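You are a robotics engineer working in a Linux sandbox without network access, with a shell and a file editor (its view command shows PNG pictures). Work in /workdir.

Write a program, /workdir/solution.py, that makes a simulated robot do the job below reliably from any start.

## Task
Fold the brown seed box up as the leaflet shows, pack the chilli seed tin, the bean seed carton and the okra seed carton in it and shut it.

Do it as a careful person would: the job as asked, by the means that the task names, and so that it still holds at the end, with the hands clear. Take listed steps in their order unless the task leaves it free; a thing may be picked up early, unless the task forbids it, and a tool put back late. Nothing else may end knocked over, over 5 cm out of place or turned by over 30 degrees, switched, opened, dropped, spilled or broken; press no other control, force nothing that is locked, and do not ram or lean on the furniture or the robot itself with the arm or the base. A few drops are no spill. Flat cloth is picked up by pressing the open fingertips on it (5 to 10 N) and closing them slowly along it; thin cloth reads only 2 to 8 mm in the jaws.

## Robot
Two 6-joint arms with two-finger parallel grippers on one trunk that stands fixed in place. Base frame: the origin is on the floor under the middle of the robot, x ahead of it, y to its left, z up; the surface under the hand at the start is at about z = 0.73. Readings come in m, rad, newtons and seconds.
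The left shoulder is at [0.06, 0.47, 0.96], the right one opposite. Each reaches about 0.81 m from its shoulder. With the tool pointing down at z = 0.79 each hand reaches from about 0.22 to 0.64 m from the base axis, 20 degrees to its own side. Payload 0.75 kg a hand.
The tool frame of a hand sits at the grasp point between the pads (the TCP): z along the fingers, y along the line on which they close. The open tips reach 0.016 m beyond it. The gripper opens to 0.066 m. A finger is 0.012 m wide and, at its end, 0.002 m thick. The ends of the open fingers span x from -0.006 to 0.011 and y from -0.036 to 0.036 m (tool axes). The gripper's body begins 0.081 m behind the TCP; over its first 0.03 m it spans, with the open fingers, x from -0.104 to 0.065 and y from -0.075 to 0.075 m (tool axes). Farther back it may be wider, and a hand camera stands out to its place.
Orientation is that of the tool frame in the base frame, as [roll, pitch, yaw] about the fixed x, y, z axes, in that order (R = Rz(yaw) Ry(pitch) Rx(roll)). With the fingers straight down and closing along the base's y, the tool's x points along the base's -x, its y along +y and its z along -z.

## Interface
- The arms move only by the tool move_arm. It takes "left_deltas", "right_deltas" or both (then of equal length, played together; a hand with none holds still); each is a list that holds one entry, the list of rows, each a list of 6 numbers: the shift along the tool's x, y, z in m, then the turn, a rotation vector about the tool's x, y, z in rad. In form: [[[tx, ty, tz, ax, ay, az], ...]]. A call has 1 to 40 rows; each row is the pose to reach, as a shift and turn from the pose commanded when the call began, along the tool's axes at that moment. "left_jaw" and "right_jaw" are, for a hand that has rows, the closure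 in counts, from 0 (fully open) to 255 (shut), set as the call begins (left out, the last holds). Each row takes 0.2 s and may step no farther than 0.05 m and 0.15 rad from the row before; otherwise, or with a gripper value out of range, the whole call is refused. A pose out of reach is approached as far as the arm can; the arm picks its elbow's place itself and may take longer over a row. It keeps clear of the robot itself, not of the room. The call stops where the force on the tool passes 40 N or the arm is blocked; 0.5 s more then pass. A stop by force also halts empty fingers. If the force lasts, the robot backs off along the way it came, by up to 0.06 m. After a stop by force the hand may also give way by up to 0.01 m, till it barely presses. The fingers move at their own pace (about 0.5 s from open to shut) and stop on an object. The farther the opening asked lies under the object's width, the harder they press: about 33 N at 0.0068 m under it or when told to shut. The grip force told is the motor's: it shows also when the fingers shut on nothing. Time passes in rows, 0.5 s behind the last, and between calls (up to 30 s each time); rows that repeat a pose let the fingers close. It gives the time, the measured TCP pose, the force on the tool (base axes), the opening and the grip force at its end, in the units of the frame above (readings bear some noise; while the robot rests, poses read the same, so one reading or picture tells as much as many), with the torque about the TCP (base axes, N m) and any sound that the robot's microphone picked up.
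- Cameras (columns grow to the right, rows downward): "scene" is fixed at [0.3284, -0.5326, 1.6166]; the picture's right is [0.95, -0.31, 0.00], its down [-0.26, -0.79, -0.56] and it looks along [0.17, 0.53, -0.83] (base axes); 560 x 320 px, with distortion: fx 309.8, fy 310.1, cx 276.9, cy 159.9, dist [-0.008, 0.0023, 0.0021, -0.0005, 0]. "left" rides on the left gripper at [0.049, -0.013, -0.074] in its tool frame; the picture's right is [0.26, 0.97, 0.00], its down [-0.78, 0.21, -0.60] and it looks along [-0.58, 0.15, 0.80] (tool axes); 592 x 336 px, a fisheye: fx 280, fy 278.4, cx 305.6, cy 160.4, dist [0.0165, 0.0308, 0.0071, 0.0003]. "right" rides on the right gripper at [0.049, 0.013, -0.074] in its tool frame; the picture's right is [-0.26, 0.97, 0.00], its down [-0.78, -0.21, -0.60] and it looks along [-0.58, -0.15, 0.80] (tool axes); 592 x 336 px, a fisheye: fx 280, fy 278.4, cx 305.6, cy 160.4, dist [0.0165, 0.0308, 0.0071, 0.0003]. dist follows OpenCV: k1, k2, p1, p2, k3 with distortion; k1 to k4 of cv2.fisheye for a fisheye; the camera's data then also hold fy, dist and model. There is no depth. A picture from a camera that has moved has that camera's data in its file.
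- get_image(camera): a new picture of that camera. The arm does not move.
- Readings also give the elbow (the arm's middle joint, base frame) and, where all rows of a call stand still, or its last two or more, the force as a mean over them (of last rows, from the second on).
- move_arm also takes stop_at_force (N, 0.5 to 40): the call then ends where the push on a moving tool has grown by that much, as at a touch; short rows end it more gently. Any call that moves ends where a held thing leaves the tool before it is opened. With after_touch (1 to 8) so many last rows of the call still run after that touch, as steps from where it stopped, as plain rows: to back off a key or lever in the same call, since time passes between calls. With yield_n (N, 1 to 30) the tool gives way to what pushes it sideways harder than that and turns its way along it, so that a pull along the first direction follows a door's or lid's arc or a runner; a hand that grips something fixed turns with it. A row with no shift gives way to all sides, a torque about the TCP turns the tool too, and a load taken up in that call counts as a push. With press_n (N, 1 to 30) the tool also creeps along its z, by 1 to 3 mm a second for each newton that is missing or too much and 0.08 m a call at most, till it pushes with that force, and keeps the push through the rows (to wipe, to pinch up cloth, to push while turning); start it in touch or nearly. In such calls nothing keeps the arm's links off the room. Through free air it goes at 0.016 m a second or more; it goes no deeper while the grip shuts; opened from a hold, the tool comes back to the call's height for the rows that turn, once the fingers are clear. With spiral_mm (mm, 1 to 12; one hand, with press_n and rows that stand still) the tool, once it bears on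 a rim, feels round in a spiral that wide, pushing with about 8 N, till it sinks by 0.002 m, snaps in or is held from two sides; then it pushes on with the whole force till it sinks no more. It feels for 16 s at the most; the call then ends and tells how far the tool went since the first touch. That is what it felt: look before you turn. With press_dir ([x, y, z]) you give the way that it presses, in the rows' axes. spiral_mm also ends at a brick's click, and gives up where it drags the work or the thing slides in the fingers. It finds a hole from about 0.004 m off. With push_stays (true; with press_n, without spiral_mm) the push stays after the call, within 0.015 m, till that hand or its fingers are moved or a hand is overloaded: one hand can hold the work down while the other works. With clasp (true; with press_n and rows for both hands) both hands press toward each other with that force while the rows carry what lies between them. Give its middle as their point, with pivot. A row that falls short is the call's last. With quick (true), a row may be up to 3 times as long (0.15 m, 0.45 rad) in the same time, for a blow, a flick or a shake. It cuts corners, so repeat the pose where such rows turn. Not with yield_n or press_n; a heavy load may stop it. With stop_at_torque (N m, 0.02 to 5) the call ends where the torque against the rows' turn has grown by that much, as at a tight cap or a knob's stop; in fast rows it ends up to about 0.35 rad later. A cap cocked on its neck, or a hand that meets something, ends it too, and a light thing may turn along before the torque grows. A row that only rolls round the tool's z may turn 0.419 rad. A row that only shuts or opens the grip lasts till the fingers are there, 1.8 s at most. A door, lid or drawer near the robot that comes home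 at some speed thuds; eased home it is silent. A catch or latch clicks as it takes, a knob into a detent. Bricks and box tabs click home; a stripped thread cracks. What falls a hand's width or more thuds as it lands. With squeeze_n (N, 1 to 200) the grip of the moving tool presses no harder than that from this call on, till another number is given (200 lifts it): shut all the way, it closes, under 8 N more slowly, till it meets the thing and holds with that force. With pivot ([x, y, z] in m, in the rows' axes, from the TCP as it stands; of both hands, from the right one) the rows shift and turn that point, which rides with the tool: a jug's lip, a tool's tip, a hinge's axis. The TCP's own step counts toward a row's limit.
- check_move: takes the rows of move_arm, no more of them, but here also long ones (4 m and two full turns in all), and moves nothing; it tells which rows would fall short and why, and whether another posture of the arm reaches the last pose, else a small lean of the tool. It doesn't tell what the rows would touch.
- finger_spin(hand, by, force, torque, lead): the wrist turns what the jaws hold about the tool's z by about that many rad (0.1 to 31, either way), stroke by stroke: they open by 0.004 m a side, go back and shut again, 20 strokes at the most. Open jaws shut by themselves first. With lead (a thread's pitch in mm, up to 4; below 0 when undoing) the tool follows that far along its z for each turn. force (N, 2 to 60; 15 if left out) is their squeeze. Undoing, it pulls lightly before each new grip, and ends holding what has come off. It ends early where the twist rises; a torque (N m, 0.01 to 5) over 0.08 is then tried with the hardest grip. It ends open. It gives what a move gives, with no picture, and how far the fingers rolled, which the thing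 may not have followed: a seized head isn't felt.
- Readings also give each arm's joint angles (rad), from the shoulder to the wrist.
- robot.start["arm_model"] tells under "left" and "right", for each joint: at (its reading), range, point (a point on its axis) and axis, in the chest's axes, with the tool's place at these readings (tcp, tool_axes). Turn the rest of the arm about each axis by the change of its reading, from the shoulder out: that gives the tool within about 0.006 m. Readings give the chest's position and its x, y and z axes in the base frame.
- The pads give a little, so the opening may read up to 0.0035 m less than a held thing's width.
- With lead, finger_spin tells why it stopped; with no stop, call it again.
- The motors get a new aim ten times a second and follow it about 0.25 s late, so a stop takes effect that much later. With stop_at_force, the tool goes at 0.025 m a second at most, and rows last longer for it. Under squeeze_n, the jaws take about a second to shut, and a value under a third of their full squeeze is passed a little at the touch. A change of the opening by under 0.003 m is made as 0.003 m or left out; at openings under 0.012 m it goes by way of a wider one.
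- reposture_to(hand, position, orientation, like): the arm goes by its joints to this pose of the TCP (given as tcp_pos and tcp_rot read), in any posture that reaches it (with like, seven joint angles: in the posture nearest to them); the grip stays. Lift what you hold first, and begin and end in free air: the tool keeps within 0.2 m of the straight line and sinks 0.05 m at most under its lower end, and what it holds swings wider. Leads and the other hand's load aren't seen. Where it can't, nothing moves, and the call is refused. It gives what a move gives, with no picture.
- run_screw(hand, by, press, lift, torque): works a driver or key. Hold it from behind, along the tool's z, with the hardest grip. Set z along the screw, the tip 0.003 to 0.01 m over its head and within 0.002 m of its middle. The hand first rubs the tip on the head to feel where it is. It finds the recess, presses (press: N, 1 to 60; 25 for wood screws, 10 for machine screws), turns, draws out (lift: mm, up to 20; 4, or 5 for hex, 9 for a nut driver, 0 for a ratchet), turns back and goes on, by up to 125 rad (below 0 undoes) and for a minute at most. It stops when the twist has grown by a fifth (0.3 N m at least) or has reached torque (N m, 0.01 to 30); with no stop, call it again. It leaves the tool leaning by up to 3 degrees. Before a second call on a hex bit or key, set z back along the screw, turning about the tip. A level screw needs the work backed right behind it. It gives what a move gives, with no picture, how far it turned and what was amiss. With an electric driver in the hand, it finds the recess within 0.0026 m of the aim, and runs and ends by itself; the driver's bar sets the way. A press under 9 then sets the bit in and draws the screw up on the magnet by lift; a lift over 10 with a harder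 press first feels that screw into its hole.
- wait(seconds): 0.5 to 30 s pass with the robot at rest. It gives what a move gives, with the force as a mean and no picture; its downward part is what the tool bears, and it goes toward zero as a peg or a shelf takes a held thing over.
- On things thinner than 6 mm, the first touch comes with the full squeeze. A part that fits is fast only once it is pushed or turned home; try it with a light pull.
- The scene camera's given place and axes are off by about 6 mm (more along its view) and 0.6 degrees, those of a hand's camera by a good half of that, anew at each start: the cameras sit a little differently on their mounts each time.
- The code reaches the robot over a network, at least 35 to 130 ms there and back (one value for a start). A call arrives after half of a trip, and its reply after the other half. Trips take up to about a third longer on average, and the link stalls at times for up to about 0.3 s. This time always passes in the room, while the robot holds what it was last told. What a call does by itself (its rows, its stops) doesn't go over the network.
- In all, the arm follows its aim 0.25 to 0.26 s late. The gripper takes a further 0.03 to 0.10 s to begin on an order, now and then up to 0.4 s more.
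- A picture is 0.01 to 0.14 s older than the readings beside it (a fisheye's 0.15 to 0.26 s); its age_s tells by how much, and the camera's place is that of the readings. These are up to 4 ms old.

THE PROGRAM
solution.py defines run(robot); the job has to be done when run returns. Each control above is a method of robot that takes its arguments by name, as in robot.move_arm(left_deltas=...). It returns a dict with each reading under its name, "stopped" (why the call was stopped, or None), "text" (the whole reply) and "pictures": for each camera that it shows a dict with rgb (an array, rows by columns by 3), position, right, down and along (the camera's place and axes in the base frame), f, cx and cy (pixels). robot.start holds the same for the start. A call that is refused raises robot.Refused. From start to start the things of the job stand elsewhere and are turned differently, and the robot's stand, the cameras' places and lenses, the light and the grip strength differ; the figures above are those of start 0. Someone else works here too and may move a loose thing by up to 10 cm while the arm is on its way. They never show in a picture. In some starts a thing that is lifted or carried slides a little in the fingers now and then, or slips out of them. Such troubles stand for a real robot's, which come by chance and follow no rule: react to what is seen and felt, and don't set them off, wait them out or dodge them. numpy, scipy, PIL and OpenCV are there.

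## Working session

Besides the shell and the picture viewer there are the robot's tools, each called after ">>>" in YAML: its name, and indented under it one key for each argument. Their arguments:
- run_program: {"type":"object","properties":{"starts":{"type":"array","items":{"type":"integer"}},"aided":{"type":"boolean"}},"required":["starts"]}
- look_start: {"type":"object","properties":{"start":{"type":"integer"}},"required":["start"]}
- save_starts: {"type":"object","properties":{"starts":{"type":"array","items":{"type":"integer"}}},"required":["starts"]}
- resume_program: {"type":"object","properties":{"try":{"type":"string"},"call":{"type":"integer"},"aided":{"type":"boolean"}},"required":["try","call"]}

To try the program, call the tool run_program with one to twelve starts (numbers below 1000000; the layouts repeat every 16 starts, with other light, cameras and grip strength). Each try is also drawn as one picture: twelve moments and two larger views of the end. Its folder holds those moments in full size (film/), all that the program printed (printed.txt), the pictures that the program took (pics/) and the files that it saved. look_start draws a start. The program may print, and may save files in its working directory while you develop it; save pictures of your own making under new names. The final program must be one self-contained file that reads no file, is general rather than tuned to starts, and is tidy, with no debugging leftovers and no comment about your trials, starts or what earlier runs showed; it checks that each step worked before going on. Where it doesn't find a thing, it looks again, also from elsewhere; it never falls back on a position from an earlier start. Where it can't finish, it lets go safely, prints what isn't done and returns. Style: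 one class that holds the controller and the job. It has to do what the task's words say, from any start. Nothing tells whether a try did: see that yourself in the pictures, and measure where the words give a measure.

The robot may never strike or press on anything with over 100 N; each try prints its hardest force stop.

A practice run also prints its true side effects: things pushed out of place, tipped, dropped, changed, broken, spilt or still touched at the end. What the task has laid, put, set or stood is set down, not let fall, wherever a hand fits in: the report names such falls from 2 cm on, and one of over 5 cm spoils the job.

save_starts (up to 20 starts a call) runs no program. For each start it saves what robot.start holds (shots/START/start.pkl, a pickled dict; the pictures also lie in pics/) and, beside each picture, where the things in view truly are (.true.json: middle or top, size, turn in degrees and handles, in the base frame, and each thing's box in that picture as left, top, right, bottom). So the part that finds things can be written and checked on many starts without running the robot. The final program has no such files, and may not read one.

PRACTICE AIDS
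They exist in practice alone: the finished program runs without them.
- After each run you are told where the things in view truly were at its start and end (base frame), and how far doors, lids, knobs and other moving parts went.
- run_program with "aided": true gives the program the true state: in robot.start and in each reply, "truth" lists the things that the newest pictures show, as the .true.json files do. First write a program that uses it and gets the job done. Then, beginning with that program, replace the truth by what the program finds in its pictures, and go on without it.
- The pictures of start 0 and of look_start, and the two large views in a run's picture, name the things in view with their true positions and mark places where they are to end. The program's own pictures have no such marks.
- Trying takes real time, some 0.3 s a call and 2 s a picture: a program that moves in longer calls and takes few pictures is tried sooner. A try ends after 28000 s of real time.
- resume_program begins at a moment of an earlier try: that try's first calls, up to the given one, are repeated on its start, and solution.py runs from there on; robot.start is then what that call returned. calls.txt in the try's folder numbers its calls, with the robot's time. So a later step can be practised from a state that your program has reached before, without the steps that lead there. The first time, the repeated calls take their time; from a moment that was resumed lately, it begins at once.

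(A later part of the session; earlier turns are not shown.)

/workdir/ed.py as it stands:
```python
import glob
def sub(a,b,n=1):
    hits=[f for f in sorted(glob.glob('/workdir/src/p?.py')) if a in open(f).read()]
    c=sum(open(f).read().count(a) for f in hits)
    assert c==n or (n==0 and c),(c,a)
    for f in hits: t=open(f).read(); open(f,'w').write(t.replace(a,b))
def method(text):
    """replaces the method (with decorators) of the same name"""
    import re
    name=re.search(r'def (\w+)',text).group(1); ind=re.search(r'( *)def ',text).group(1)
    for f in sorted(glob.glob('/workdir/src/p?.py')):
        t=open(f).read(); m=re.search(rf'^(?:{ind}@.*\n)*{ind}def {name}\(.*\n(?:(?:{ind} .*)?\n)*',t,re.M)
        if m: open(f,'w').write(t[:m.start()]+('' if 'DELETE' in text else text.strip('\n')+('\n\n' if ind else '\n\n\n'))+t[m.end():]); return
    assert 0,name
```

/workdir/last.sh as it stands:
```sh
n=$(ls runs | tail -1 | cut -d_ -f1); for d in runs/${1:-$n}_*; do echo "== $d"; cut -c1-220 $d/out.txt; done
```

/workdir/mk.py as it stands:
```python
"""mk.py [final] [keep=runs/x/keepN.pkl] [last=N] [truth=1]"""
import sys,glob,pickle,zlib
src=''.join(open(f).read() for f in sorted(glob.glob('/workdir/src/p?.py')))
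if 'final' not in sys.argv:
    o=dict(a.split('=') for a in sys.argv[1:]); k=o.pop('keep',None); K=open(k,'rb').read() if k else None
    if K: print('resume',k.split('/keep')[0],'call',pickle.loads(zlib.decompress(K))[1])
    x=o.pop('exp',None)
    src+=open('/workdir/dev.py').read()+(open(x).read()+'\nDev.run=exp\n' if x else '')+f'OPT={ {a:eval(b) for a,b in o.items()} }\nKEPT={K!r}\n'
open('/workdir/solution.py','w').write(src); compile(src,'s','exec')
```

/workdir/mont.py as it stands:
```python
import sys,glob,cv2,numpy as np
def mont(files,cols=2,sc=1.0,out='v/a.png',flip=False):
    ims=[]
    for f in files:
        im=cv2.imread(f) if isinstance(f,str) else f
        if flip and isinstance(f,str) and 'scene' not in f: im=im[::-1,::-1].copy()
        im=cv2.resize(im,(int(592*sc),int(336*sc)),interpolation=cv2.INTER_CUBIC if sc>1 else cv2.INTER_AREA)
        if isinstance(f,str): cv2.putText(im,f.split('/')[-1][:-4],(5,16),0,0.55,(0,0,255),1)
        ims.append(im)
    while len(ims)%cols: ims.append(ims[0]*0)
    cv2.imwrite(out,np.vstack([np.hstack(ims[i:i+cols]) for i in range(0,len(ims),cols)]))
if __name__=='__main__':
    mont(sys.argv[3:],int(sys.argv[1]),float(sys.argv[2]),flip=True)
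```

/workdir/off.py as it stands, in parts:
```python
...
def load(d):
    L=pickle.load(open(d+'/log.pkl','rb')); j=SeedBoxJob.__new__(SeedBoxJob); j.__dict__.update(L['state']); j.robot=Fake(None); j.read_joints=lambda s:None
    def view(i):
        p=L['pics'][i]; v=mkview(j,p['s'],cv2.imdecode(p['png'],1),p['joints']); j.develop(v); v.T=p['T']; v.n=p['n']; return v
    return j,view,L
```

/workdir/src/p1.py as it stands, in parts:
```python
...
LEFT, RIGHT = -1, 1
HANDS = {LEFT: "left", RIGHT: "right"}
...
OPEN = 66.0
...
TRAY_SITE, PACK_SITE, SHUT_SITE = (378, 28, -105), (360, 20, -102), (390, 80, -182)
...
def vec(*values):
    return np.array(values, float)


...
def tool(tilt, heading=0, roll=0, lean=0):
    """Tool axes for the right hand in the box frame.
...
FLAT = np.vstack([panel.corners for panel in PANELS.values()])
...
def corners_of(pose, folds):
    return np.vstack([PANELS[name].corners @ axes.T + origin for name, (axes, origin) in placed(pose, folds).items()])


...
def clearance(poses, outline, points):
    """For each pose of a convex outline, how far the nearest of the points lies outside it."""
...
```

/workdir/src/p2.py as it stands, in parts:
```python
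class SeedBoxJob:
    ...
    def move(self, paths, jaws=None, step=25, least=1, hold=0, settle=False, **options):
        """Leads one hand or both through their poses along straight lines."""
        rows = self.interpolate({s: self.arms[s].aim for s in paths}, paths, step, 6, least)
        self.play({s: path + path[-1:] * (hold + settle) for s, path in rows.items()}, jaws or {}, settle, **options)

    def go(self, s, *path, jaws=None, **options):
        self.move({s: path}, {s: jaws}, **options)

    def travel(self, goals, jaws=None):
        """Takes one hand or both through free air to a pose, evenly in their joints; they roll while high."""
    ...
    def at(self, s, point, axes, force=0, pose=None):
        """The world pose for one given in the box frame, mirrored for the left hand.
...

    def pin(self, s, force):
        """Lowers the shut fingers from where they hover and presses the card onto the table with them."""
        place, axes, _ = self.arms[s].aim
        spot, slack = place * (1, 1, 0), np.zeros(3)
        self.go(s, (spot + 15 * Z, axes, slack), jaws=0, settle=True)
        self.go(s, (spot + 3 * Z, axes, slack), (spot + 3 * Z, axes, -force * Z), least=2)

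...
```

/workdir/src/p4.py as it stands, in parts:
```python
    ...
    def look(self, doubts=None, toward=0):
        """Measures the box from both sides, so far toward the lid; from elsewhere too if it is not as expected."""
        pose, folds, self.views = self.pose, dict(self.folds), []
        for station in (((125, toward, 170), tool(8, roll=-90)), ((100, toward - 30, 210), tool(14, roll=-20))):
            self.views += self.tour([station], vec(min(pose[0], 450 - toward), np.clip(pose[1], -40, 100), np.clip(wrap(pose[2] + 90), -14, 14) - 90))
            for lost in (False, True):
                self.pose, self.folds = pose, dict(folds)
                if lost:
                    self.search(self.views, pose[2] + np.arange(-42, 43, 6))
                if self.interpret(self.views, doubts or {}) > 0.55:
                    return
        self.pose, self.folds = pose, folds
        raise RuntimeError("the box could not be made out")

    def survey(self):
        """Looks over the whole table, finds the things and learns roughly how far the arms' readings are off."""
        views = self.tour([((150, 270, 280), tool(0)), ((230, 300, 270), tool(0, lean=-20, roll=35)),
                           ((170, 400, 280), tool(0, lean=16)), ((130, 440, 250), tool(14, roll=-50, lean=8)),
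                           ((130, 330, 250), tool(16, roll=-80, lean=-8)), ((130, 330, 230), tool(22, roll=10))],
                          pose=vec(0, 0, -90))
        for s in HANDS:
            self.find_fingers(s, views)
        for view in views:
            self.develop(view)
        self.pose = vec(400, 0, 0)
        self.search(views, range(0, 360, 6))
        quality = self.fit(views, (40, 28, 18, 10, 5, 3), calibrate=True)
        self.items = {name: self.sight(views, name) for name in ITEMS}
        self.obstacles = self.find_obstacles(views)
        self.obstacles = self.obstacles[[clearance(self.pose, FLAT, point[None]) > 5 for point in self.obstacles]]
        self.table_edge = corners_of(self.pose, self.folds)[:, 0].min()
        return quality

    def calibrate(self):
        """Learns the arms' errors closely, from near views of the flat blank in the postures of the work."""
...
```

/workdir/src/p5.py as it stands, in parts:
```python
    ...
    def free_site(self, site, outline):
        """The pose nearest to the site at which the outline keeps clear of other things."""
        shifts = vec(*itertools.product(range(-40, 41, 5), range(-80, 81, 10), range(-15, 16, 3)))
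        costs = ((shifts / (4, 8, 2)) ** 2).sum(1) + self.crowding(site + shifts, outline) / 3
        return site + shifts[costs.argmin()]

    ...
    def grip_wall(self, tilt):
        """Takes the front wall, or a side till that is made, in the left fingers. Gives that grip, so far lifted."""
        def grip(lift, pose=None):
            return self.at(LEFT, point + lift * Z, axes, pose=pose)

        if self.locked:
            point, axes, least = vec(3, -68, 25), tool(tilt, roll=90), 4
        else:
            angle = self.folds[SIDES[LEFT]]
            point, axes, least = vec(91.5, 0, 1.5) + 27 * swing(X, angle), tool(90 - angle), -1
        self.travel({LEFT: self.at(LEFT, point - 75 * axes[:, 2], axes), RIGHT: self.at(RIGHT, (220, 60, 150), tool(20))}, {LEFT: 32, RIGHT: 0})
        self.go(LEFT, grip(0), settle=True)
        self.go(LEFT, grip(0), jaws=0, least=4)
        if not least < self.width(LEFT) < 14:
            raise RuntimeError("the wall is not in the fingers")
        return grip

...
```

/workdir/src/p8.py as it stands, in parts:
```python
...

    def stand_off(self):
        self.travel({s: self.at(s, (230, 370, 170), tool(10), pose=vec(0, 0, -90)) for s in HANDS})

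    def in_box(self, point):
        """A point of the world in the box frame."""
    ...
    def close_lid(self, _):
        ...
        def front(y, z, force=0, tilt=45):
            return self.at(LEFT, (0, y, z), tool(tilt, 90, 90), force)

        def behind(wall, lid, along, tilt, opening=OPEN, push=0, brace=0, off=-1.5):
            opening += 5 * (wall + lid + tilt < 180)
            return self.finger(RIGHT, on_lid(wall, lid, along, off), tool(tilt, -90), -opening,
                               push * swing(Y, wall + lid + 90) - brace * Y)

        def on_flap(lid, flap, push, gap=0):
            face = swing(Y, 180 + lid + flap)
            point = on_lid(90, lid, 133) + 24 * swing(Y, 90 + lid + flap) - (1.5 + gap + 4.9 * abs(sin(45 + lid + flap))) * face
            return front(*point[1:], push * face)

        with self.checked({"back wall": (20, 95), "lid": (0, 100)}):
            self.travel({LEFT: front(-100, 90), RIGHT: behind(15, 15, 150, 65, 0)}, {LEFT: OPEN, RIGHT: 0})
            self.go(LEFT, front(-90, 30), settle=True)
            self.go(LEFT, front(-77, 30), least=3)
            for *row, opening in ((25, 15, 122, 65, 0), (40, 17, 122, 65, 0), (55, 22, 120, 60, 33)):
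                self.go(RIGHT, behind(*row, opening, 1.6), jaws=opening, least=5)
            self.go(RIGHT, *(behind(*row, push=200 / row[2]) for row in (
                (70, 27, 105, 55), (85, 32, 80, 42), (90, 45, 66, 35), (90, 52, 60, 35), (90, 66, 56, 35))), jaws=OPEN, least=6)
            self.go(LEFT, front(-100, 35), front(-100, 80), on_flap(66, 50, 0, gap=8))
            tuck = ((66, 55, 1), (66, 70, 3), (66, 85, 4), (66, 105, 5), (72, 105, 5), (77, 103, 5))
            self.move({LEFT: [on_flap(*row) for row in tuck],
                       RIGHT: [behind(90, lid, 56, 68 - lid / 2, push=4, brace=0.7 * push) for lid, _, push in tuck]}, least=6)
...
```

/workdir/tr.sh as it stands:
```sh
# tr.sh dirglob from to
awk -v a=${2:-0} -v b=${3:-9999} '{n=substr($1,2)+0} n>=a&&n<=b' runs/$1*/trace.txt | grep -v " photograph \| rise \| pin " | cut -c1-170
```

>>> resume_program:
  try: "066_start208"
  call: 263
  aided: true

```text
start 208: the program ran to its end; ended at 1114 s after 200 calls; force stops 0; side effects: none; picture: runs/068_start208/film.png
truly, at the start (base frame, m): brown seed box middle [0.479, 0.034, 0.731], turned 168.0 degrees; chilli seed tin middle [0.459, 0.316, 0.74], turned -100.0 degrees; brown seed box inside top [0.479, 0.033, 0.733], turned 168.0 degrees; bean seed carton middle [0.403, -0.334, 0.74], turned -70.0 degrees; okra seed carton middle [0.498, -0.309, 0.74], turned -76.0 degrees; brown seed box right front ear middle [0.387, 0.154, 0.731], turned to -0.0 degrees (shut 90.0, open 0.0); brown seed box right side middle [0.366, 0.059, 0.731], turned to 0.0 degrees (shut 90.0, open 0.0); brown seed box wall top middle [0.505, 0.155, 0.731], turned to -0.0 degrees (shut 90.0, open 0.0); brown seed box front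 wall middle [0.499, 0.128, 0.731], turned to -0.0 degrees (shut 90.0, open 0.0); brown seed box inner wall middle [0.511, 0.181, 0.731], turned to 0.0 degrees (shut 90.0, open 0.0); brown seed box right lid wing middle [0.337, -0.128, 0.731], turned to 0.0 degrees (shut 90.0, open 0.0); brown seed box lid middle [0.44, -0.148, 0.731], turned to -0.0 degrees (shut 90.0, open 0.0); brown seed box lid flap middle [0.422, -0.232, 0.731], turned to -0.0 degrees (shut 90.0, open 0.0); brown seed box back wall middle [0.459, -0.059, 0.731], turned to -0.0 degrees (shut 90.0, open 0.0); brown seed box right back ear middle [0.346, -0.034, 0.731], turned to 0.0 degrees (shut 90.0, open 0.0); brown seed box left lid wing middle [0.542, -0.173, 0.731], turned to 0.0 degrees (shut 90.0, open 0.0)
truly, at the end (base frame, m): brown seed box middle [0.365, 0.117, 0.731], turned -173.0 degrees; chilli seed tin middle [0.402, 0.091, 0.743], turned -171.0 degrees; brown seed box inside top [0.365, 0.116, 0.733], turned -173.0 degrees; bean seed carton middle [0.326, 0.116, 0.743], turned -83.0 degrees; okra seed carton middle [0.402, 0.142, 0.743], turned -173.0 degrees; brown seed box lid flap middle [0.391, -0.085, 0.872], turned to 48.9 degrees (shut 90.0, open 0.0); brown seed box right lid wing middle [0.296, -0.04, 0.821], turned to 86.3 degrees (shut 90.0, open 0.0); brown seed box lid middle [0.385, -0.04, 0.806], turned to 10.4 degrees (shut 90.0, open 0.0); brown seed box wall top middle [0.357, 0.185, 0.78], turned to 78.3 degrees (shut 90.0, open 0.0); brown seed box left lid wing middle [0.472, -0.018, 0.821], turned to 84.8 degrees (shut 90.0, open 0.0); brown seed box inner wall middle [0.357, 0.182, 0.757], turned to 100.6 degrees (shut 90.0, open 0.0); brown seed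 box front wall middle [0.356, 0.189, 0.756], turned to 89.5 degrees (shut 90.0, open 0.0); brown seed box right back ear middle [0.31, 0.039, 0.756], turned to 85.4 degrees (shut 90.0, open 0.0); brown seed box back wall middle [0.377, 0.027, 0.745], turned to 34.5 degrees (shut 90.0, open 0.0); brown seed box left side middle [0.456, 0.129, 0.756], turned to 89.9 degrees (shut 90.0, open 0.0); brown seed box left back ear middle [0.438, 0.056, 0.755], turned to 85.6 degrees (shut 90.0, open 0.0)
truly, parts that move: brown seed box right front ear turns from 90 (shut) to 0 (open) degrees: -0 at the start, -0 to 90 on the way, 89.6 at the end; brown seed box right side turns from 90 (shut) to 0 (open) degrees: 0 at the start, 0 to 90 on the way, 89.8 at the end; brown seed box wall top turns from 90 (shut) to 0 (open) degrees: -0 at the start, -0 to 96.8 on the way, 78.3 at the end; brown seed box front wall turns from 90 (shut) to 0 (open) degrees: -0 at the start, -0 to 90.5 on the way, 89.5 at the end; brown seed box inner wall turns from 90 (shut) to 0 (open) degrees: 0 at the start, 0 to 110.1 on the way, 100.6 at the end; brown seed box right lid wing turns from 90 (shut) to 0 (open) degrees: 0 at the start, 0 to 154.2 on the way, 86.3 at the end; brown seed box lid turns from 90 (shut) to 0 (open) degrees: -0 at the start, -0 to 27.1 on the way, 10.4 at the end; brown seed box lid flap turns from 90 (shut) to 0 (open) degrees: -0 at the start, -0 to 93 on the way, 48.9 at the end
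```

```bash
cd /workdir; sh last.sh; sh tr.sh 068 273 283
```

```text
== runs/068_start208
STEP 7 lock #264 t=643
  NOTE #279 ['heard: click, click']
  look0 q0.77 #285 [ 376.2   25.3 -103. ] err [-2.8  2.3  0. ] fw=88(90) wt=100(80)! iw=96(99) ls=90(90) lfe=90(90) lbe=83(85) rs=89(90) rfe=88(90) rbe=83(85)
STEP 8 lift lid #285 t=687
  look1 q0.86 #294 [ 335.5   87.5 -111.4] err [-3.5  2.5  0.6] fw=91(90) wt=100(80)! lfe=87(90)
  look2 q0.89 #309 [ 338.9   84.2 -111.1] err [-4.1  2.2 -0.1] wt=102(78)! iw=99 l=12(8) lfe=82(90)! rfe=84(90)!
STEP 9 fold the wings and the flap #309 t=752
  look3 q0.89 #321 [ 335.6   86.3 -110.7] err [-3.4  2.3  0.3] wt=104(78)! f=49(53) lfe=81(90)!
  look4 q0.89 #332 [ 332.8   90.  -110.2] err [-3.2  2.  -0.2] l=9(7) lfe=80(90)! rfe=85(90)! rw=88(89)
  look5 q0.90 #341 [ 327.7   70.  -101.7] err [-4.3  2.   0.3] wt=103(78)! lfe=80(90)! rfe=83(90)!
  look6 q0.92 #352 [ 322.6   65.  -103.1] err [-3.4  2.  -0.1] lfe=79(90)! lw=87(87) rfe=81(90)!
STEP 10 fold the back wall #352 t=880
  look7 q0.91 #361 [ 360.    18.1 -101.9] err [-4.   2.1  0.1] wt=103(78)! lfe=79(90)! rfe=82(90)!
  look8 q0.91 #375 [ 354.7   19.3 -101.4] err [-4.3  2.3 -0.4] wt=102(79)! bw=33 l=13 lfe=80(90)! rfe=82(90)! rw=86(86)
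STEP 11 pack the okra seed carton #375 t=948
  look9 q0.90 #392 [ 349.3   20.  -101.2] err [-3.7  2.  -0.2] wt=102(79)! lfe=80(90)! rfe=81(90)!
STEP 12 pack the bean seed carton #392 t=985
  look10 q0.91 #407 [ 349.9   19.9 -101.2] err [-3.1  1.9 -0.2] wt=101(79)! lfe=79(90)! rfe=81(90)!
STEP 13 pack the chilli seed tin #407 t=1019
  look11 q0.91 #422 [ 349.8   20.4 -101.3] err [-3.2  2.4 -0.3] wt=101(79)! lfe=79(90)! rfe=80(90)!
STEP 14 turn #422 t=1049
  look12 q0.43 #431 [ 365.7  115.3 -172.7] err [-0.3 -0.7  0.3] wt=98(78)! iw=95(101)! bw=39(47)! f=45(49) lfe=78(90)!
  look13 q0.38 #431 [ 356.8  154.8 -172.5] err [-9.2 38.8  0.5] wt=101(78)! bw=35(47)! ls=87(90) lfe=79(90)! lbe=87 lw=83(85) rbe=82(86)
  look14 q0.61 #434 [ 363.4  117.8 -172.8] err [-1.6  0.8  0.2] fw=94(90) wt=96(78)! iw=93(101)! lfe=83(90)! rfe=83(90)! rbe=86(85)
Letting go, as the right hand cannot reach [153.  31. 150.].
  look15 q0.87 #438 [ 362.5  118.4 -172.8] err [-2.5  1.4  0.2] fw=95(90)! wt=97(78)! iw=94(101)! lfe=84(90)!
Letting go, as the right hand cannot reach [152.  31. 150.].
  look16 q0.87 #442 [ 362.5  118.  -172.8] err [-2.5  1.   0.2] fw=94(90) wt=97(78)! iw=94(101)! bw=32(34) lfe=84(90)! rfe=84(90)!
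Letting go, as the right hand cannot reach [152.  31. 150.].
  look17 q0.85 #446 [ 362.5  118.  -172.7] err [-2.5  1.   0.3] fw=94(90) wt=97(78)! iw=94(101)! lfe=83(90)! rfe=84(90)!
Letting go, as the right hand cannot reach [152.  31. 150.].
  look18 q0.86 #450 [ 362.5  118.  -172.8] err [-2.5  1.   0.2] fw=94(90) wt=97(78)! iw=94(101)! lfe=84(90)!
Letting go, as the right hand cannot reach [152.  31. 150.].
  look19 q0.87 #454 [ 362.5  118.1 -172.7] err [-2.5  1.1  0.3] fw=94(90) wt=96(78)! iw=94(101)! lfe=84(90)! rfe=84(90)!
Letting go, as the right hand cannot reach [152.  31. 150.].
  look20 q0.85 #458 [ 362.4  118.3 -172.7] err [-2.6  1.3  0.3] fw=95(90)! wt=96(78)! iw=94(101)! l=15(10) lfe=84(90)! rfe=84(90)!
Letting go, as the right hand cannot reach [152.  31. 150.].
  look21 q0.87 #462 [ 362.6  118.1 -172.8] err [-2.4  1.1  0.2] fw=95(90)! wt=96(78)! iw=94(101)! l=15(10) lfe=85(90)
Gave up, as moving the box did not work. Not done: turn, shut the lid.
END 463 1114.4 fw=90 wt=78 iw=101 bw=34 l=10 f=49 ls=90 lfe=90 lbe=85 lw=85 rs=90 rfe=90 rbe=85 rw=86
#273 roll_front | l -24,-69,9 e -2,-1,-2 F 2,5,7 w28 | box -0,-4,2 t0 wt=97 iw=62
#274 roll_front | l -24,-73,8 e -2,-5,-3 F -11,-12,8 w8 | box 0,-2,2 t0 fw=90 wt=70 iw=110
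#276 roll_front | r 52,-64,61 e 2,-2,-1 F -2,1,5 w0 | box 2,-0,1 t0 
#277 roll_front | l -22,-71,8 e -0,-3,-3 F -2,-2,4 w9 | box 4,0,1 t0 
#278 roll_front | r 52,-64,53 e 2,-2,2 F 5,-3,9 w0 | box 4,0,1 t0 
#279 roll_front | r 51,-64,52 e 1,-2,1 F 2,-0,13 w0 | l -22,-70,7 e -0,-2,-2 F 1,1,11 w9 | box 4,0,1 t0 wt=80 iw=100
#281 roll_front | l -22,-71,9 e -0,-3,-2 F 5,7,-7 w24 | box 4,0,1 t0 
```

```bash
cd /workdir; cat > e1.py <<'E'
from ed import *
sub('''RIGHT: self.at(RIGHT, (220, 60, 150), tool(20))}, {LEFT: 32, RIGHT: 0})''','''RIGHT: self.aside(RIGHT)}, {LEFT: 32, RIGHT: 0})''')
method('''
    def stand_off(self):
        self.travel({s: self.aside(s) for s in HANDS})
''')
sub('''    def pin(self, s, force):''','''    def aside(self, s):
        """A pose in which the hand is out of the way."""
        return self.at(s, (250, 360, 200), tool(10, roll=-45), pose=vec(0, 0, -90))

    def pin(self, s, force):''')
sub('''        for station in (((125, toward, 170), tool(8, roll=-90)), ((100, toward - 30, 210), tool(14, roll=-20))):''',
'''        height = max(170, corners_of(pose, folds)[:, 2].max() + 25)
        for station in (((125, toward, height), tool(8, roll=-90)), ((100, toward - 30, height + 40), tool(14, roll=-20))):''')
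sub('''        self.obstacles = self.obstacles[[clearance(self.pose, FLAT, point[None]) > 5 for point in self.obstacles]]
''','''        self.obstacles = self.obstacles[[
            clearance(self.pose, FLAT, point[None]) > 5
            and all(np.linalg.norm(point - seen.place) > 75 for seen in self.items.values() if seen)
            for point in self.obstacles]]
''')
E
python3 e1.py; python3 - <<'E'
from off import *
j,view,L=load('runs/068_start208')
o=j.obstacles; print(len(o)); print(o[::max(1,len(o)//40),:2].astype(int).tolist())
print(j.free_site(SHUT_SITE,corners_of(np.zeros(3),j.folds)))
E
```

```text
43
[[536, -440], [540, -452], [544, -464], [548, -472], [544, -480], [544, -492], [556, -492], [568, -492], [580, -492], [592, -492], [604, -492], [616, -492], [628, -492], [640, -492], [652, -492], [664, -492], [676, -492], [688, -492], [700, -492], [712, -492], [724, -492], [732, -488], [732, -476], [724, -464], [716, -452], [708, -440], [696, -428], [684, -416], [672, -404], [660, -400], [648, -400], [636, -392], [624, -396], [612, -396], [600, -400], [588, -396], [576, -400], [564, -396], [552, -396], [540, -400], [536, -408], [536, -420], [536, -432]]
[ 390.   80. -182.]
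```

View /workdir/runs/068_start208/film.png

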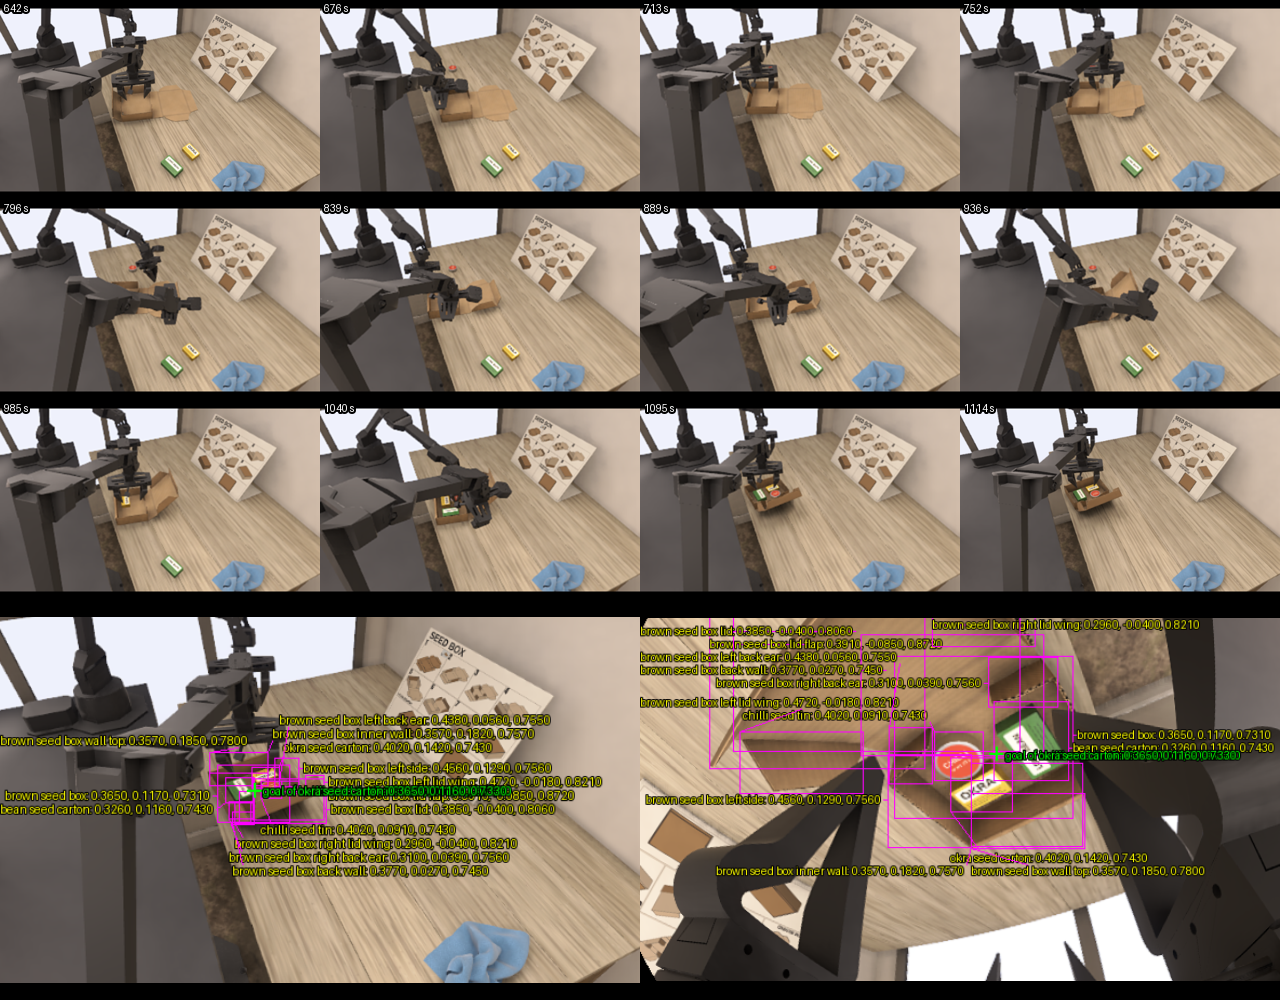

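```bash
cd /workdir; sh tr.sh 068 423 431; grep "^#429" runs/068*/trace.txt | cut -c1-170; python3 mk.py keep=runs/068_start208/keep14.pkl
```

```text
#423 grip_wall | l -9,-65,103 e 2,3,3 F -1,0,4 w32 | r 220,62,151 e -0,2,1 F -10,9,-1 w0 | box 2,4,0 t0 
#424 grip_wall | l -3,-71,25 e -0,-3,-0 F -9,-6,5 w32 | box 2,4,0 t0 
#425 grip_wall | l -3,-70,25 e 0,-2,-0 F -10,-7,4 w8 | box 1,0,0 t0 
#426 drag | l -2,-70,28 e 1,-2,-1 F 7,5,-8 w8 | box 2,1,0 t0 
#427 drag | l -137,20,25 e -3,0,-0 F -4,-7,4 w8 | box -68,31,-81 t0 
#428 withdraw | l -13,-69,99 e -3,-1,-1 F 0,1,-6 w30 | box -3,-1,0 t0 
#429 photograph | l -27,-123,171 e -1,-1,1 F -12,8,-0 w66 | r 24,124,169 e -2,1,-1 F 3,6,1 w66 | box 25,-35,9 t0 bw=47 l=14 f=49
resume runs/068_start208 call 422
```

>>> resume_program:
  try: "068_start208"
  call: 422
  aided: true

```text
start 208: the program ran to its end; ended at 1135 s after 28 calls; force stops 0; side effects: none; picture: runs/069_start208/film.png
truly, at the start (base frame, m): brown seed box middle [0.479, 0.034, 0.731], turned 168.0 degrees; chilli seed tin middle [0.459, 0.316, 0.74], turned -100.0 degrees; brown seed box inside top [0.479, 0.033, 0.733], turned 168.0 degrees; bean seed carton middle [0.403, -0.334, 0.74], turned -70.0 degrees; okra seed carton middle [0.498, -0.309, 0.74], turned -76.0 degrees; brown seed box right front ear middle [0.387, 0.154, 0.731], turned to -0.0 degrees (shut 90.0, open 0.0); brown seed box right side middle [0.366, 0.059, 0.731], turned to 0.0 degrees (shut 90.0, open 0.0); brown seed box wall top middle [0.505, 0.155, 0.731], turned to -0.0 degrees (shut 90.0, open 0.0); brown seed box front wall middle [0.499, 0.128, 0.731], turned to -0.0 degrees (shut 90.0, open 0.0); brown seed box inner wall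 middle [0.511, 0.181, 0.731], turned to 0.0 degrees (shut 90.0, open 0.0); brown seed box right lid wing middle [0.337, -0.128, 0.731], turned to 0.0 degrees (shut 90.0, open 0.0); brown seed box lid middle [0.44, -0.148, 0.731], turned to -0.0 degrees (shut 90.0, open 0.0); brown seed box lid flap middle [0.422, -0.232, 0.731], turned to -0.0 degrees (shut 90.0, open 0.0); brown seed box back wall middle [0.459, -0.059, 0.731], turned to -0.0 degrees (shut 90.0, open 0.0); brown seed box right back ear middle [0.346, -0.034, 0.731], turned to 0.0 degrees (shut 90.0, open 0.0); brown seed box left lid wing middle [0.542, -0.173, 0.731], turned to 0.0 degrees (shut 90.0, open 0.0)
truly, at the end (base frame, m): brown seed box middle [0.396, 0.078, 0.731], turned 179.0 degrees; chilli seed tin middle [0.426, 0.048, 0.743], turned -179.0 degrees; brown seed box inside top [0.396, 0.076, 0.733], turned 179.0 degrees; bean seed carton middle [0.356, 0.081, 0.743], turned -91.0 degrees; okra seed carton middle [0.433, 0.096, 0.743], turned 178.0 degrees; brown seed box right lid wing middle [0.305, -0.093, 0.79], turned to 84.5 degrees (shut 90.0, open 0.0); brown seed box wall top middle [0.398, 0.146, 0.78], turned to 83.4 degrees (shut 90.0, open 0.0); brown seed box lid middle [0.394, -0.1, 0.773], turned to 11.5 degrees (shut 90.0, open 0.0); brown seed box lid flap middle [0.392, -0.167, 0.82], turned to 43.0 degrees (shut 90.0, open 0.0); brown seed box front wall middle [0.398, 0.15, 0.756], turned to 89.4 degrees (shut 90.0, open 0.0); brown seed box right back ear middle [0.331, 0.008, 0.756], turned to 85.0 degrees (shut 90.0, open 0.0); brown seed box inner wall middle [0.397, 0.143, 0.757], turned to 95.7 degrees (shut 90.0, open 0.0); brown seed box left lid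 wing middle [0.481, -0.096, 0.79], turned to 87.3 degrees (shut 90.0, open 0.0); brown seed box back wall middle [0.395, -0.017, 0.738], turned to 14.5 degrees (shut 90.0, open 0.0); brown seed box left back ear middle [0.46, 0.006, 0.755], turned to 85.3 degrees (shut 90.0, open 0.0); brown seed box right side middle [0.305, 0.079, 0.756], turned to 89.8 degrees (shut 90.0, open 0.0)
truly, parts that move: brown seed box right front ear turns from 90 (shut) to 0 (open) degrees: -0 at the start, -0 to 89.8 on the way, 89.6 at the end; brown seed box right side turns from 90 (shut) to 0 (open) degrees: 0 at the start, 0 to 90 on the way, 89.8 at the end; brown seed box wall top turns from 90 (shut) to 0 (open) degrees: -0 at the start, -0 to 96.8 on the way, 83.4 at the end; brown seed box front wall turns from 90 (shut) to 0 (open) degrees: -0 at the start, -0 to 90.3 on the way, 89.4 at the end; brown seed box inner wall turns from 90 (shut) to 0 (open) degrees: 0 at the start, 0 to 110.1 on the way, 95.7 at the end; brown seed box right lid wing turns from 90 (shut) to 0 (open) degrees: 0 at the start, 0 to 154.9 on the way, 84.5 at the end; brown seed box lid turns from 90 (shut) to 0 (open) degrees: -0 at the start, -0 to 36.4 on the way, 11.5 at the end; brown seed box lid flap turns from 90 (shut) to 0 (open) degrees: -0 at the start, -0 to 85.4 on the way, 43 at the end
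```

```bash
cd /workdir; sh last.sh; sh tr.sh 069 428
```

```text
== runs/069_start208
STEP 14 turn #423 t=1051
  look0 q0.86 #432 [ 394.7   78.9 -181.7] err [-1.3  0.9  0.3] fw=95(90)! wt=97(79)! iw=94(100)! bw=32(30) l=15(16) f=46(48) ls=90 lfe=81(90)! lbe=85 lw=87(87) rs=91 rfe=80(90)! rbe=83(85) rw=83(84)
STEP 15 shut the lid #432 t=1076
  look1 q0.69 #450 [ 395.9   79.  -181. ] err [-0.1  1.   0. ] fw=96(89)! wt=97(83)! bw=87(14)! l=90(12)! f=88(43)! lfe=82(90)!
The box is folded, packed and shut.
END 450 1134.6 fw=89 wt=83 iw=96 bw=14 l=12 f=43 ls=90 lfe=90 lbe=85 lw=87 rs=90 rfe=90 rbe=85 rw=84
#428 drag | l -134,21,26 e 0,1,1 F -6,-13,5 w8 | box -66,34,-81 t0 f=48
#429 withdraw | l -14,-69,99 e -3,-1,-1 F -0,1,-7 w30 | box -6,2,0 t0 
#433 close_lid | l 1,-102,89 e 1,-2,-1 F -1,1,4 w66 | r 0,250,82 e 0,0,-3 F -3,-1,3 w0 | box -1,1,1 t0 l=8 f=43
#434 close_lid | l 1,-90,29 e 1,-0,-1 F 7,-4,5 w66 | box -1,1,1 t0 
#435 close_lid | l -1,-77,30 e -1,0,-0 F 7,-5,6 w66 | box -1,1,-0 t0 
#436 close_lid | r -1,208,102 e -1,-2,5 F 2,2,-6 w0 | box -1,2,-0 t0 l=11
#437 close_lid | r -0,175,137 e -0,-2,5 F 1,2,-8 w0 | box -1,2,-0 t0 
#438 close_lid | r 0,135,144 e 0,-2,3 F 1,2,-6 w33 | box -1,2,-0 t0 
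#439 close_lid | r 4,49,51 e 4,1,-4 F 8,11,5 w66 | box -1,2,-0 t0 bw=14
#440 close_lid | l -1,-79,104 e -1,-2,1 F 1,0,-7 w66 | box -1,2,-0 t0 
#441 close_lid | l 4,-60,56 e 4,3,1 F 3,-0,4 w66 | r 4,43,45 e 4,-3,-2 F 11,14,3 w66 | box -1,2,-0 t0 
#442 close_lid | l -1,-58,90 e -1,-0,0 F 10,-7,1 w66 | box -1,2,-0 t0 
#443 close_lid | l 1,-58,51 e 1,-0,-2 F -5,3,15 w66 | r -1,40,46 e -1,-6,5 F 8,10,4 w66 | box -1,2,1 t0 
#445 close_lid | r -2,148,151 e -2,-2,1 F -10,-11,-3 w66 | box -2,2,1 t0 wt=83 iw=96
```

```bash
cd /workdir; cat > e1.py <<'E'
from ed import *
sub('''            self.travel({LEFT: front(-100, 90), RIGHT: behind(15, 15, 150, 65, 0)}, {LEFT: OPEN, RIGHT: 0})
            self.go(LEFT, front(-90, 30), settle=True)
''','''            self.travel({RIGHT: self.aside(RIGHT)}, {RIGHT: 0})
            self.travel({LEFT: front(-100, 90), RIGHT: self.at(RIGHT, (0, 290, 130), tool(50, -90))}, {LEFT: OPEN})
            self.move({LEFT: [front(-90, 30)], RIGHT: [behind(8, 15, 140, 65, 0)]}, settle=True)
''')
sub("height = max(170, corners_of(pose, folds)[:, 2].max() + 25)",'''height = 170 if folds["back wall"] < 20 else 210''')
E
python3 e1.py; python3 dry.py 0 fingers | sed -n '/^turn/,$p'; python3 mk.py keep=runs/068_start208/keep14.pkl
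```

```text
turn t=876 n=279 pics=71 [ 390.   80. -182.]
    close_lid:1316 l:dummy:z
    close_lid:1317 l:dummy:z l:f:fw l:f:lfe l:f:rfe
    close_lid:1319 r:f:f r:f:l
    close_lid:1319 r:f:f r:f:l
    close_lid:1320 r:cam:f r:dummy:f r:f:f r:f:l r:mount:f r:mount:l r:rail:f
    close_lid:1324 l:f:wt r:mount:l
shut the lid t=935 n=295 pics=73 [ 390.   80. -182.]
resume runs/068_start208 call 422
```

>>> resume_program:
  try: "068_start208"
  call: 422
  aided: true

```text
start 208: the program ran to its end; ended at 1137 s after 29 calls; force stops 0; side effects: none; picture: runs/070_start208/film.png
truly, at the start (base frame, m): brown seed box middle [0.479, 0.034, 0.731], turned 168.0 degrees; chilli seed tin middle [0.459, 0.316, 0.74], turned -100.0 degrees; brown seed box inside top [0.479, 0.033, 0.733], turned 168.0 degrees; bean seed carton middle [0.403, -0.334, 0.74], turned -70.0 degrees; okra seed carton middle [0.498, -0.309, 0.74], turned -76.0 degrees; brown seed box right front ear middle [0.387, 0.154, 0.731], turned to -0.0 degrees (shut 90.0, open 0.0); brown seed box right side middle [0.366, 0.059, 0.731], turned to 0.0 degrees (shut 90.0, open 0.0); brown seed box wall top middle [0.505, 0.155, 0.731], turned to -0.0 degrees (shut 90.0, open 0.0); brown seed box front wall middle [0.499, 0.128, 0.731], turned to -0.0 degrees (shut 90.0, open 0.0); brown seed box inner wall middle [0.511, 0.181, 0.731], turned to 0.0 degrees (shut 90.0, open 0.0); brown seed box right lid wing middle [0.337, -0.128, 0.731], turned to 0.0 degrees (shut 90.0, open 0.0); brown seed box lid middle [0.44, -0.148, 0.731], turned to -0.0 degrees (shut 90.0, open 0.0); brown seed box lid flap middle [0.422, -0.232, 0.731], turned to -0.0 degrees (shut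 90.0, open 0.0); brown seed box back wall middle [0.459, -0.059, 0.731], turned to -0.0 degrees (shut 90.0, open 0.0); brown seed box right back ear middle [0.346, -0.034, 0.731], turned to 0.0 degrees (shut 90.0, open 0.0); brown seed box left lid wing middle [0.542, -0.173, 0.731], turned to 0.0 degrees (shut 90.0, open 0.0)
truly, at the end (base frame, m): brown seed box wall top middle [0.396, 0.153, 0.78], turned to 84.6 degrees (shut 90.0, open 0.0); brown seed box back wall middle [0.392, 0.012, 0.756], turned to 87.4 degrees (shut 90.0, open 0.0); brown seed box front wall middle [0.396, 0.157, 0.756], turned to 89.5 degrees (shut 90.0, open 0.0); brown seed box inner wall middle [0.396, 0.15, 0.757], turned to 95.5 degrees (shut 90.0, open 0.0); brown seed box lid flap middle [0.396, 0.145, 0.757], turned to 84.6 degrees (shut 90.0, open 0.0); brown seed box lid middle [0.394, 0.078, 0.778], turned to 94.0 degrees (shut 90.0, open 0.0); brown seed box right lid wing middle [0.306, 0.083, 0.76], turned to 87.8 degrees (shut 90.0, open 0.0); brown seed box left side middle [0.485, 0.082, 0.756], turned to 89.9 degrees (shut 90.0, open 0.0); brown seed box right side middle [0.302, 0.087, 0.756], turned to 89.8 degrees (shut 90.0, open 0.0)
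truly, parts that move: brown seed box right front ear turns from 90 (shut) to 0 (open) degrees: -0 at the start, -0 to -0 on the way, -0 at the end; brown seed box right side turns from 90 (shut) to 0 (open) degrees: 0 at the start, 0 to 89.8 on the way, 89.8 at the end; brown seed box wall top turns from 90 (shut) to 0 (open) degrees: -0 at the start, -0 to 84.6 on the way, 84.6 at the end; brown seed box front wall turns from 90 (shut) to 0 (open) degrees: -0 at the start, -0 to 90.2 on the way, 89.5 at the end; brown seed box inner wall turns from 90 (shut) to 0 (open) degrees: 0 at the start, 0 to 101.2 on the way, 95.5 at the end; brown seed box right lid wing turns from 90 (shut) to 0 (open) degrees: 0 at the start, 0 to 87.8 on the way, 87.8 at the end; brown seed box lid turns from 90 (shut) to 0 (open) degrees: -0 at the start, -0 to 94 on the way, 94 at the end; brown seed box lid flap turns from 90 (shut) to 0 (open) degrees: -0 at the start, -0 to 95.5 on the way, 84.6 at the end
```

```bash
cd /workdir; sh last.sh; sh tr.sh 070 433
```

```text
== runs/070_start208
STEP 14 turn #423 t=1051
  look0 q0.87 #432 [ 392.1   82.6 -181.7] err [-2.9  1.6  0.3] fw=96(90)! wt=97(79)! iw=94(100)! bw=31(31) l=15(16) f=46(48) ls=90(90) lfe=82 lbe=85(85) lw=86(87) rs=91 rfe=80 rbe=83(85) rw=84(84)
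STEP 15 shut the lid #432 t=1076
  look1 q0.88 #451 [ 392.6   86.5 -181.4] err [-1.4  1.5  0.6] fw=98(90)! wt=97(85)! bw=89(87) l=89(94) f=88(85) lbe=85(89) rbe=82(89)!
The box is folded, packed and shut.
END 451 1137.1 fw=90 wt=85 iw=96 bw=87 l=94 f=85 ls=90 lbe=89 lw=88 rs=90 rbe=89 rw=88
#433 close_lid | r 21,333,203 e -1,-0,3 F -10,-8,1 w0 | box -3,1,-0 t0 
#434 close_lid | l 0,-101,87 e 0,-1,-3 F -2,1,5 w66 | r 1,290,126 e 1,-0,-4 F -2,-0,5 w0 | box -3,1,-0 t0 
#435 close_lid | l 0,-89,29 e 0,1,-1 F 7,-5,6 w66 | r 1,249,59 e 1,-0,-0 F 7,3,7 w0 | box -3,1,-0 t0 
#436 close_lid | l -1,-78,30 e -1,-1,0 F 7,-4,7 w66 | box -3,1,-0 t0 
#437 close_lid | r -1,209,99 e -1,-2,2 F 2,2,-8 w0 | box -3,1,-0 t0 
#438 close_lid | r 0,175,134 e 0,-2,2 F 1,2,-8 w0 | box -3,1,-0 t0 bw=40 l=18
#439 close_lid | r 0,135,143 e 0,-2,2 F 2,3,-6 w33 | box -3,1,-0 t0 bw=55 l=23 lbe=87
#440 close_lid | r 2,47,56 e 2,-1,1 F 9,10,7 w66 | box -2,2,-0 t0 bw=90 l=64 lbe=90 rbe=90 rw=88
#441 close_lid | l -1,-80,104 e -1,-3,1 F 0,0,-7 w66 | box -2,2,-0 t0 
#442 close_lid | l -0,-66,55 e -0,-2,-0 F -1,-6,5 w66 | r -0,45,51 e -0,-1,4 F 10,17,9 w66 | box -4,1,-0 t0 wt=84 iw=96 l=73 f=96
#443 close_lid | l -1,-59,89 e -1,-1,-1 F 8,-6,0 w66 | box -3,-2,-0 t0 bw=86 l=79 f=92
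#444 close_lid | l 3,-61,47 e 3,-3,-6 F 2,-1,9 w66 | r 0,42,45 e 0,-4,4 F 10,13,3 w66 | box -2,-1,-0 t0 bw=87 l=94 f=85
#446 close_lid | r 1,151,153 e 1,1,3 F -10,-11,-2 w66 | box -2,-2,-0 t0 
```

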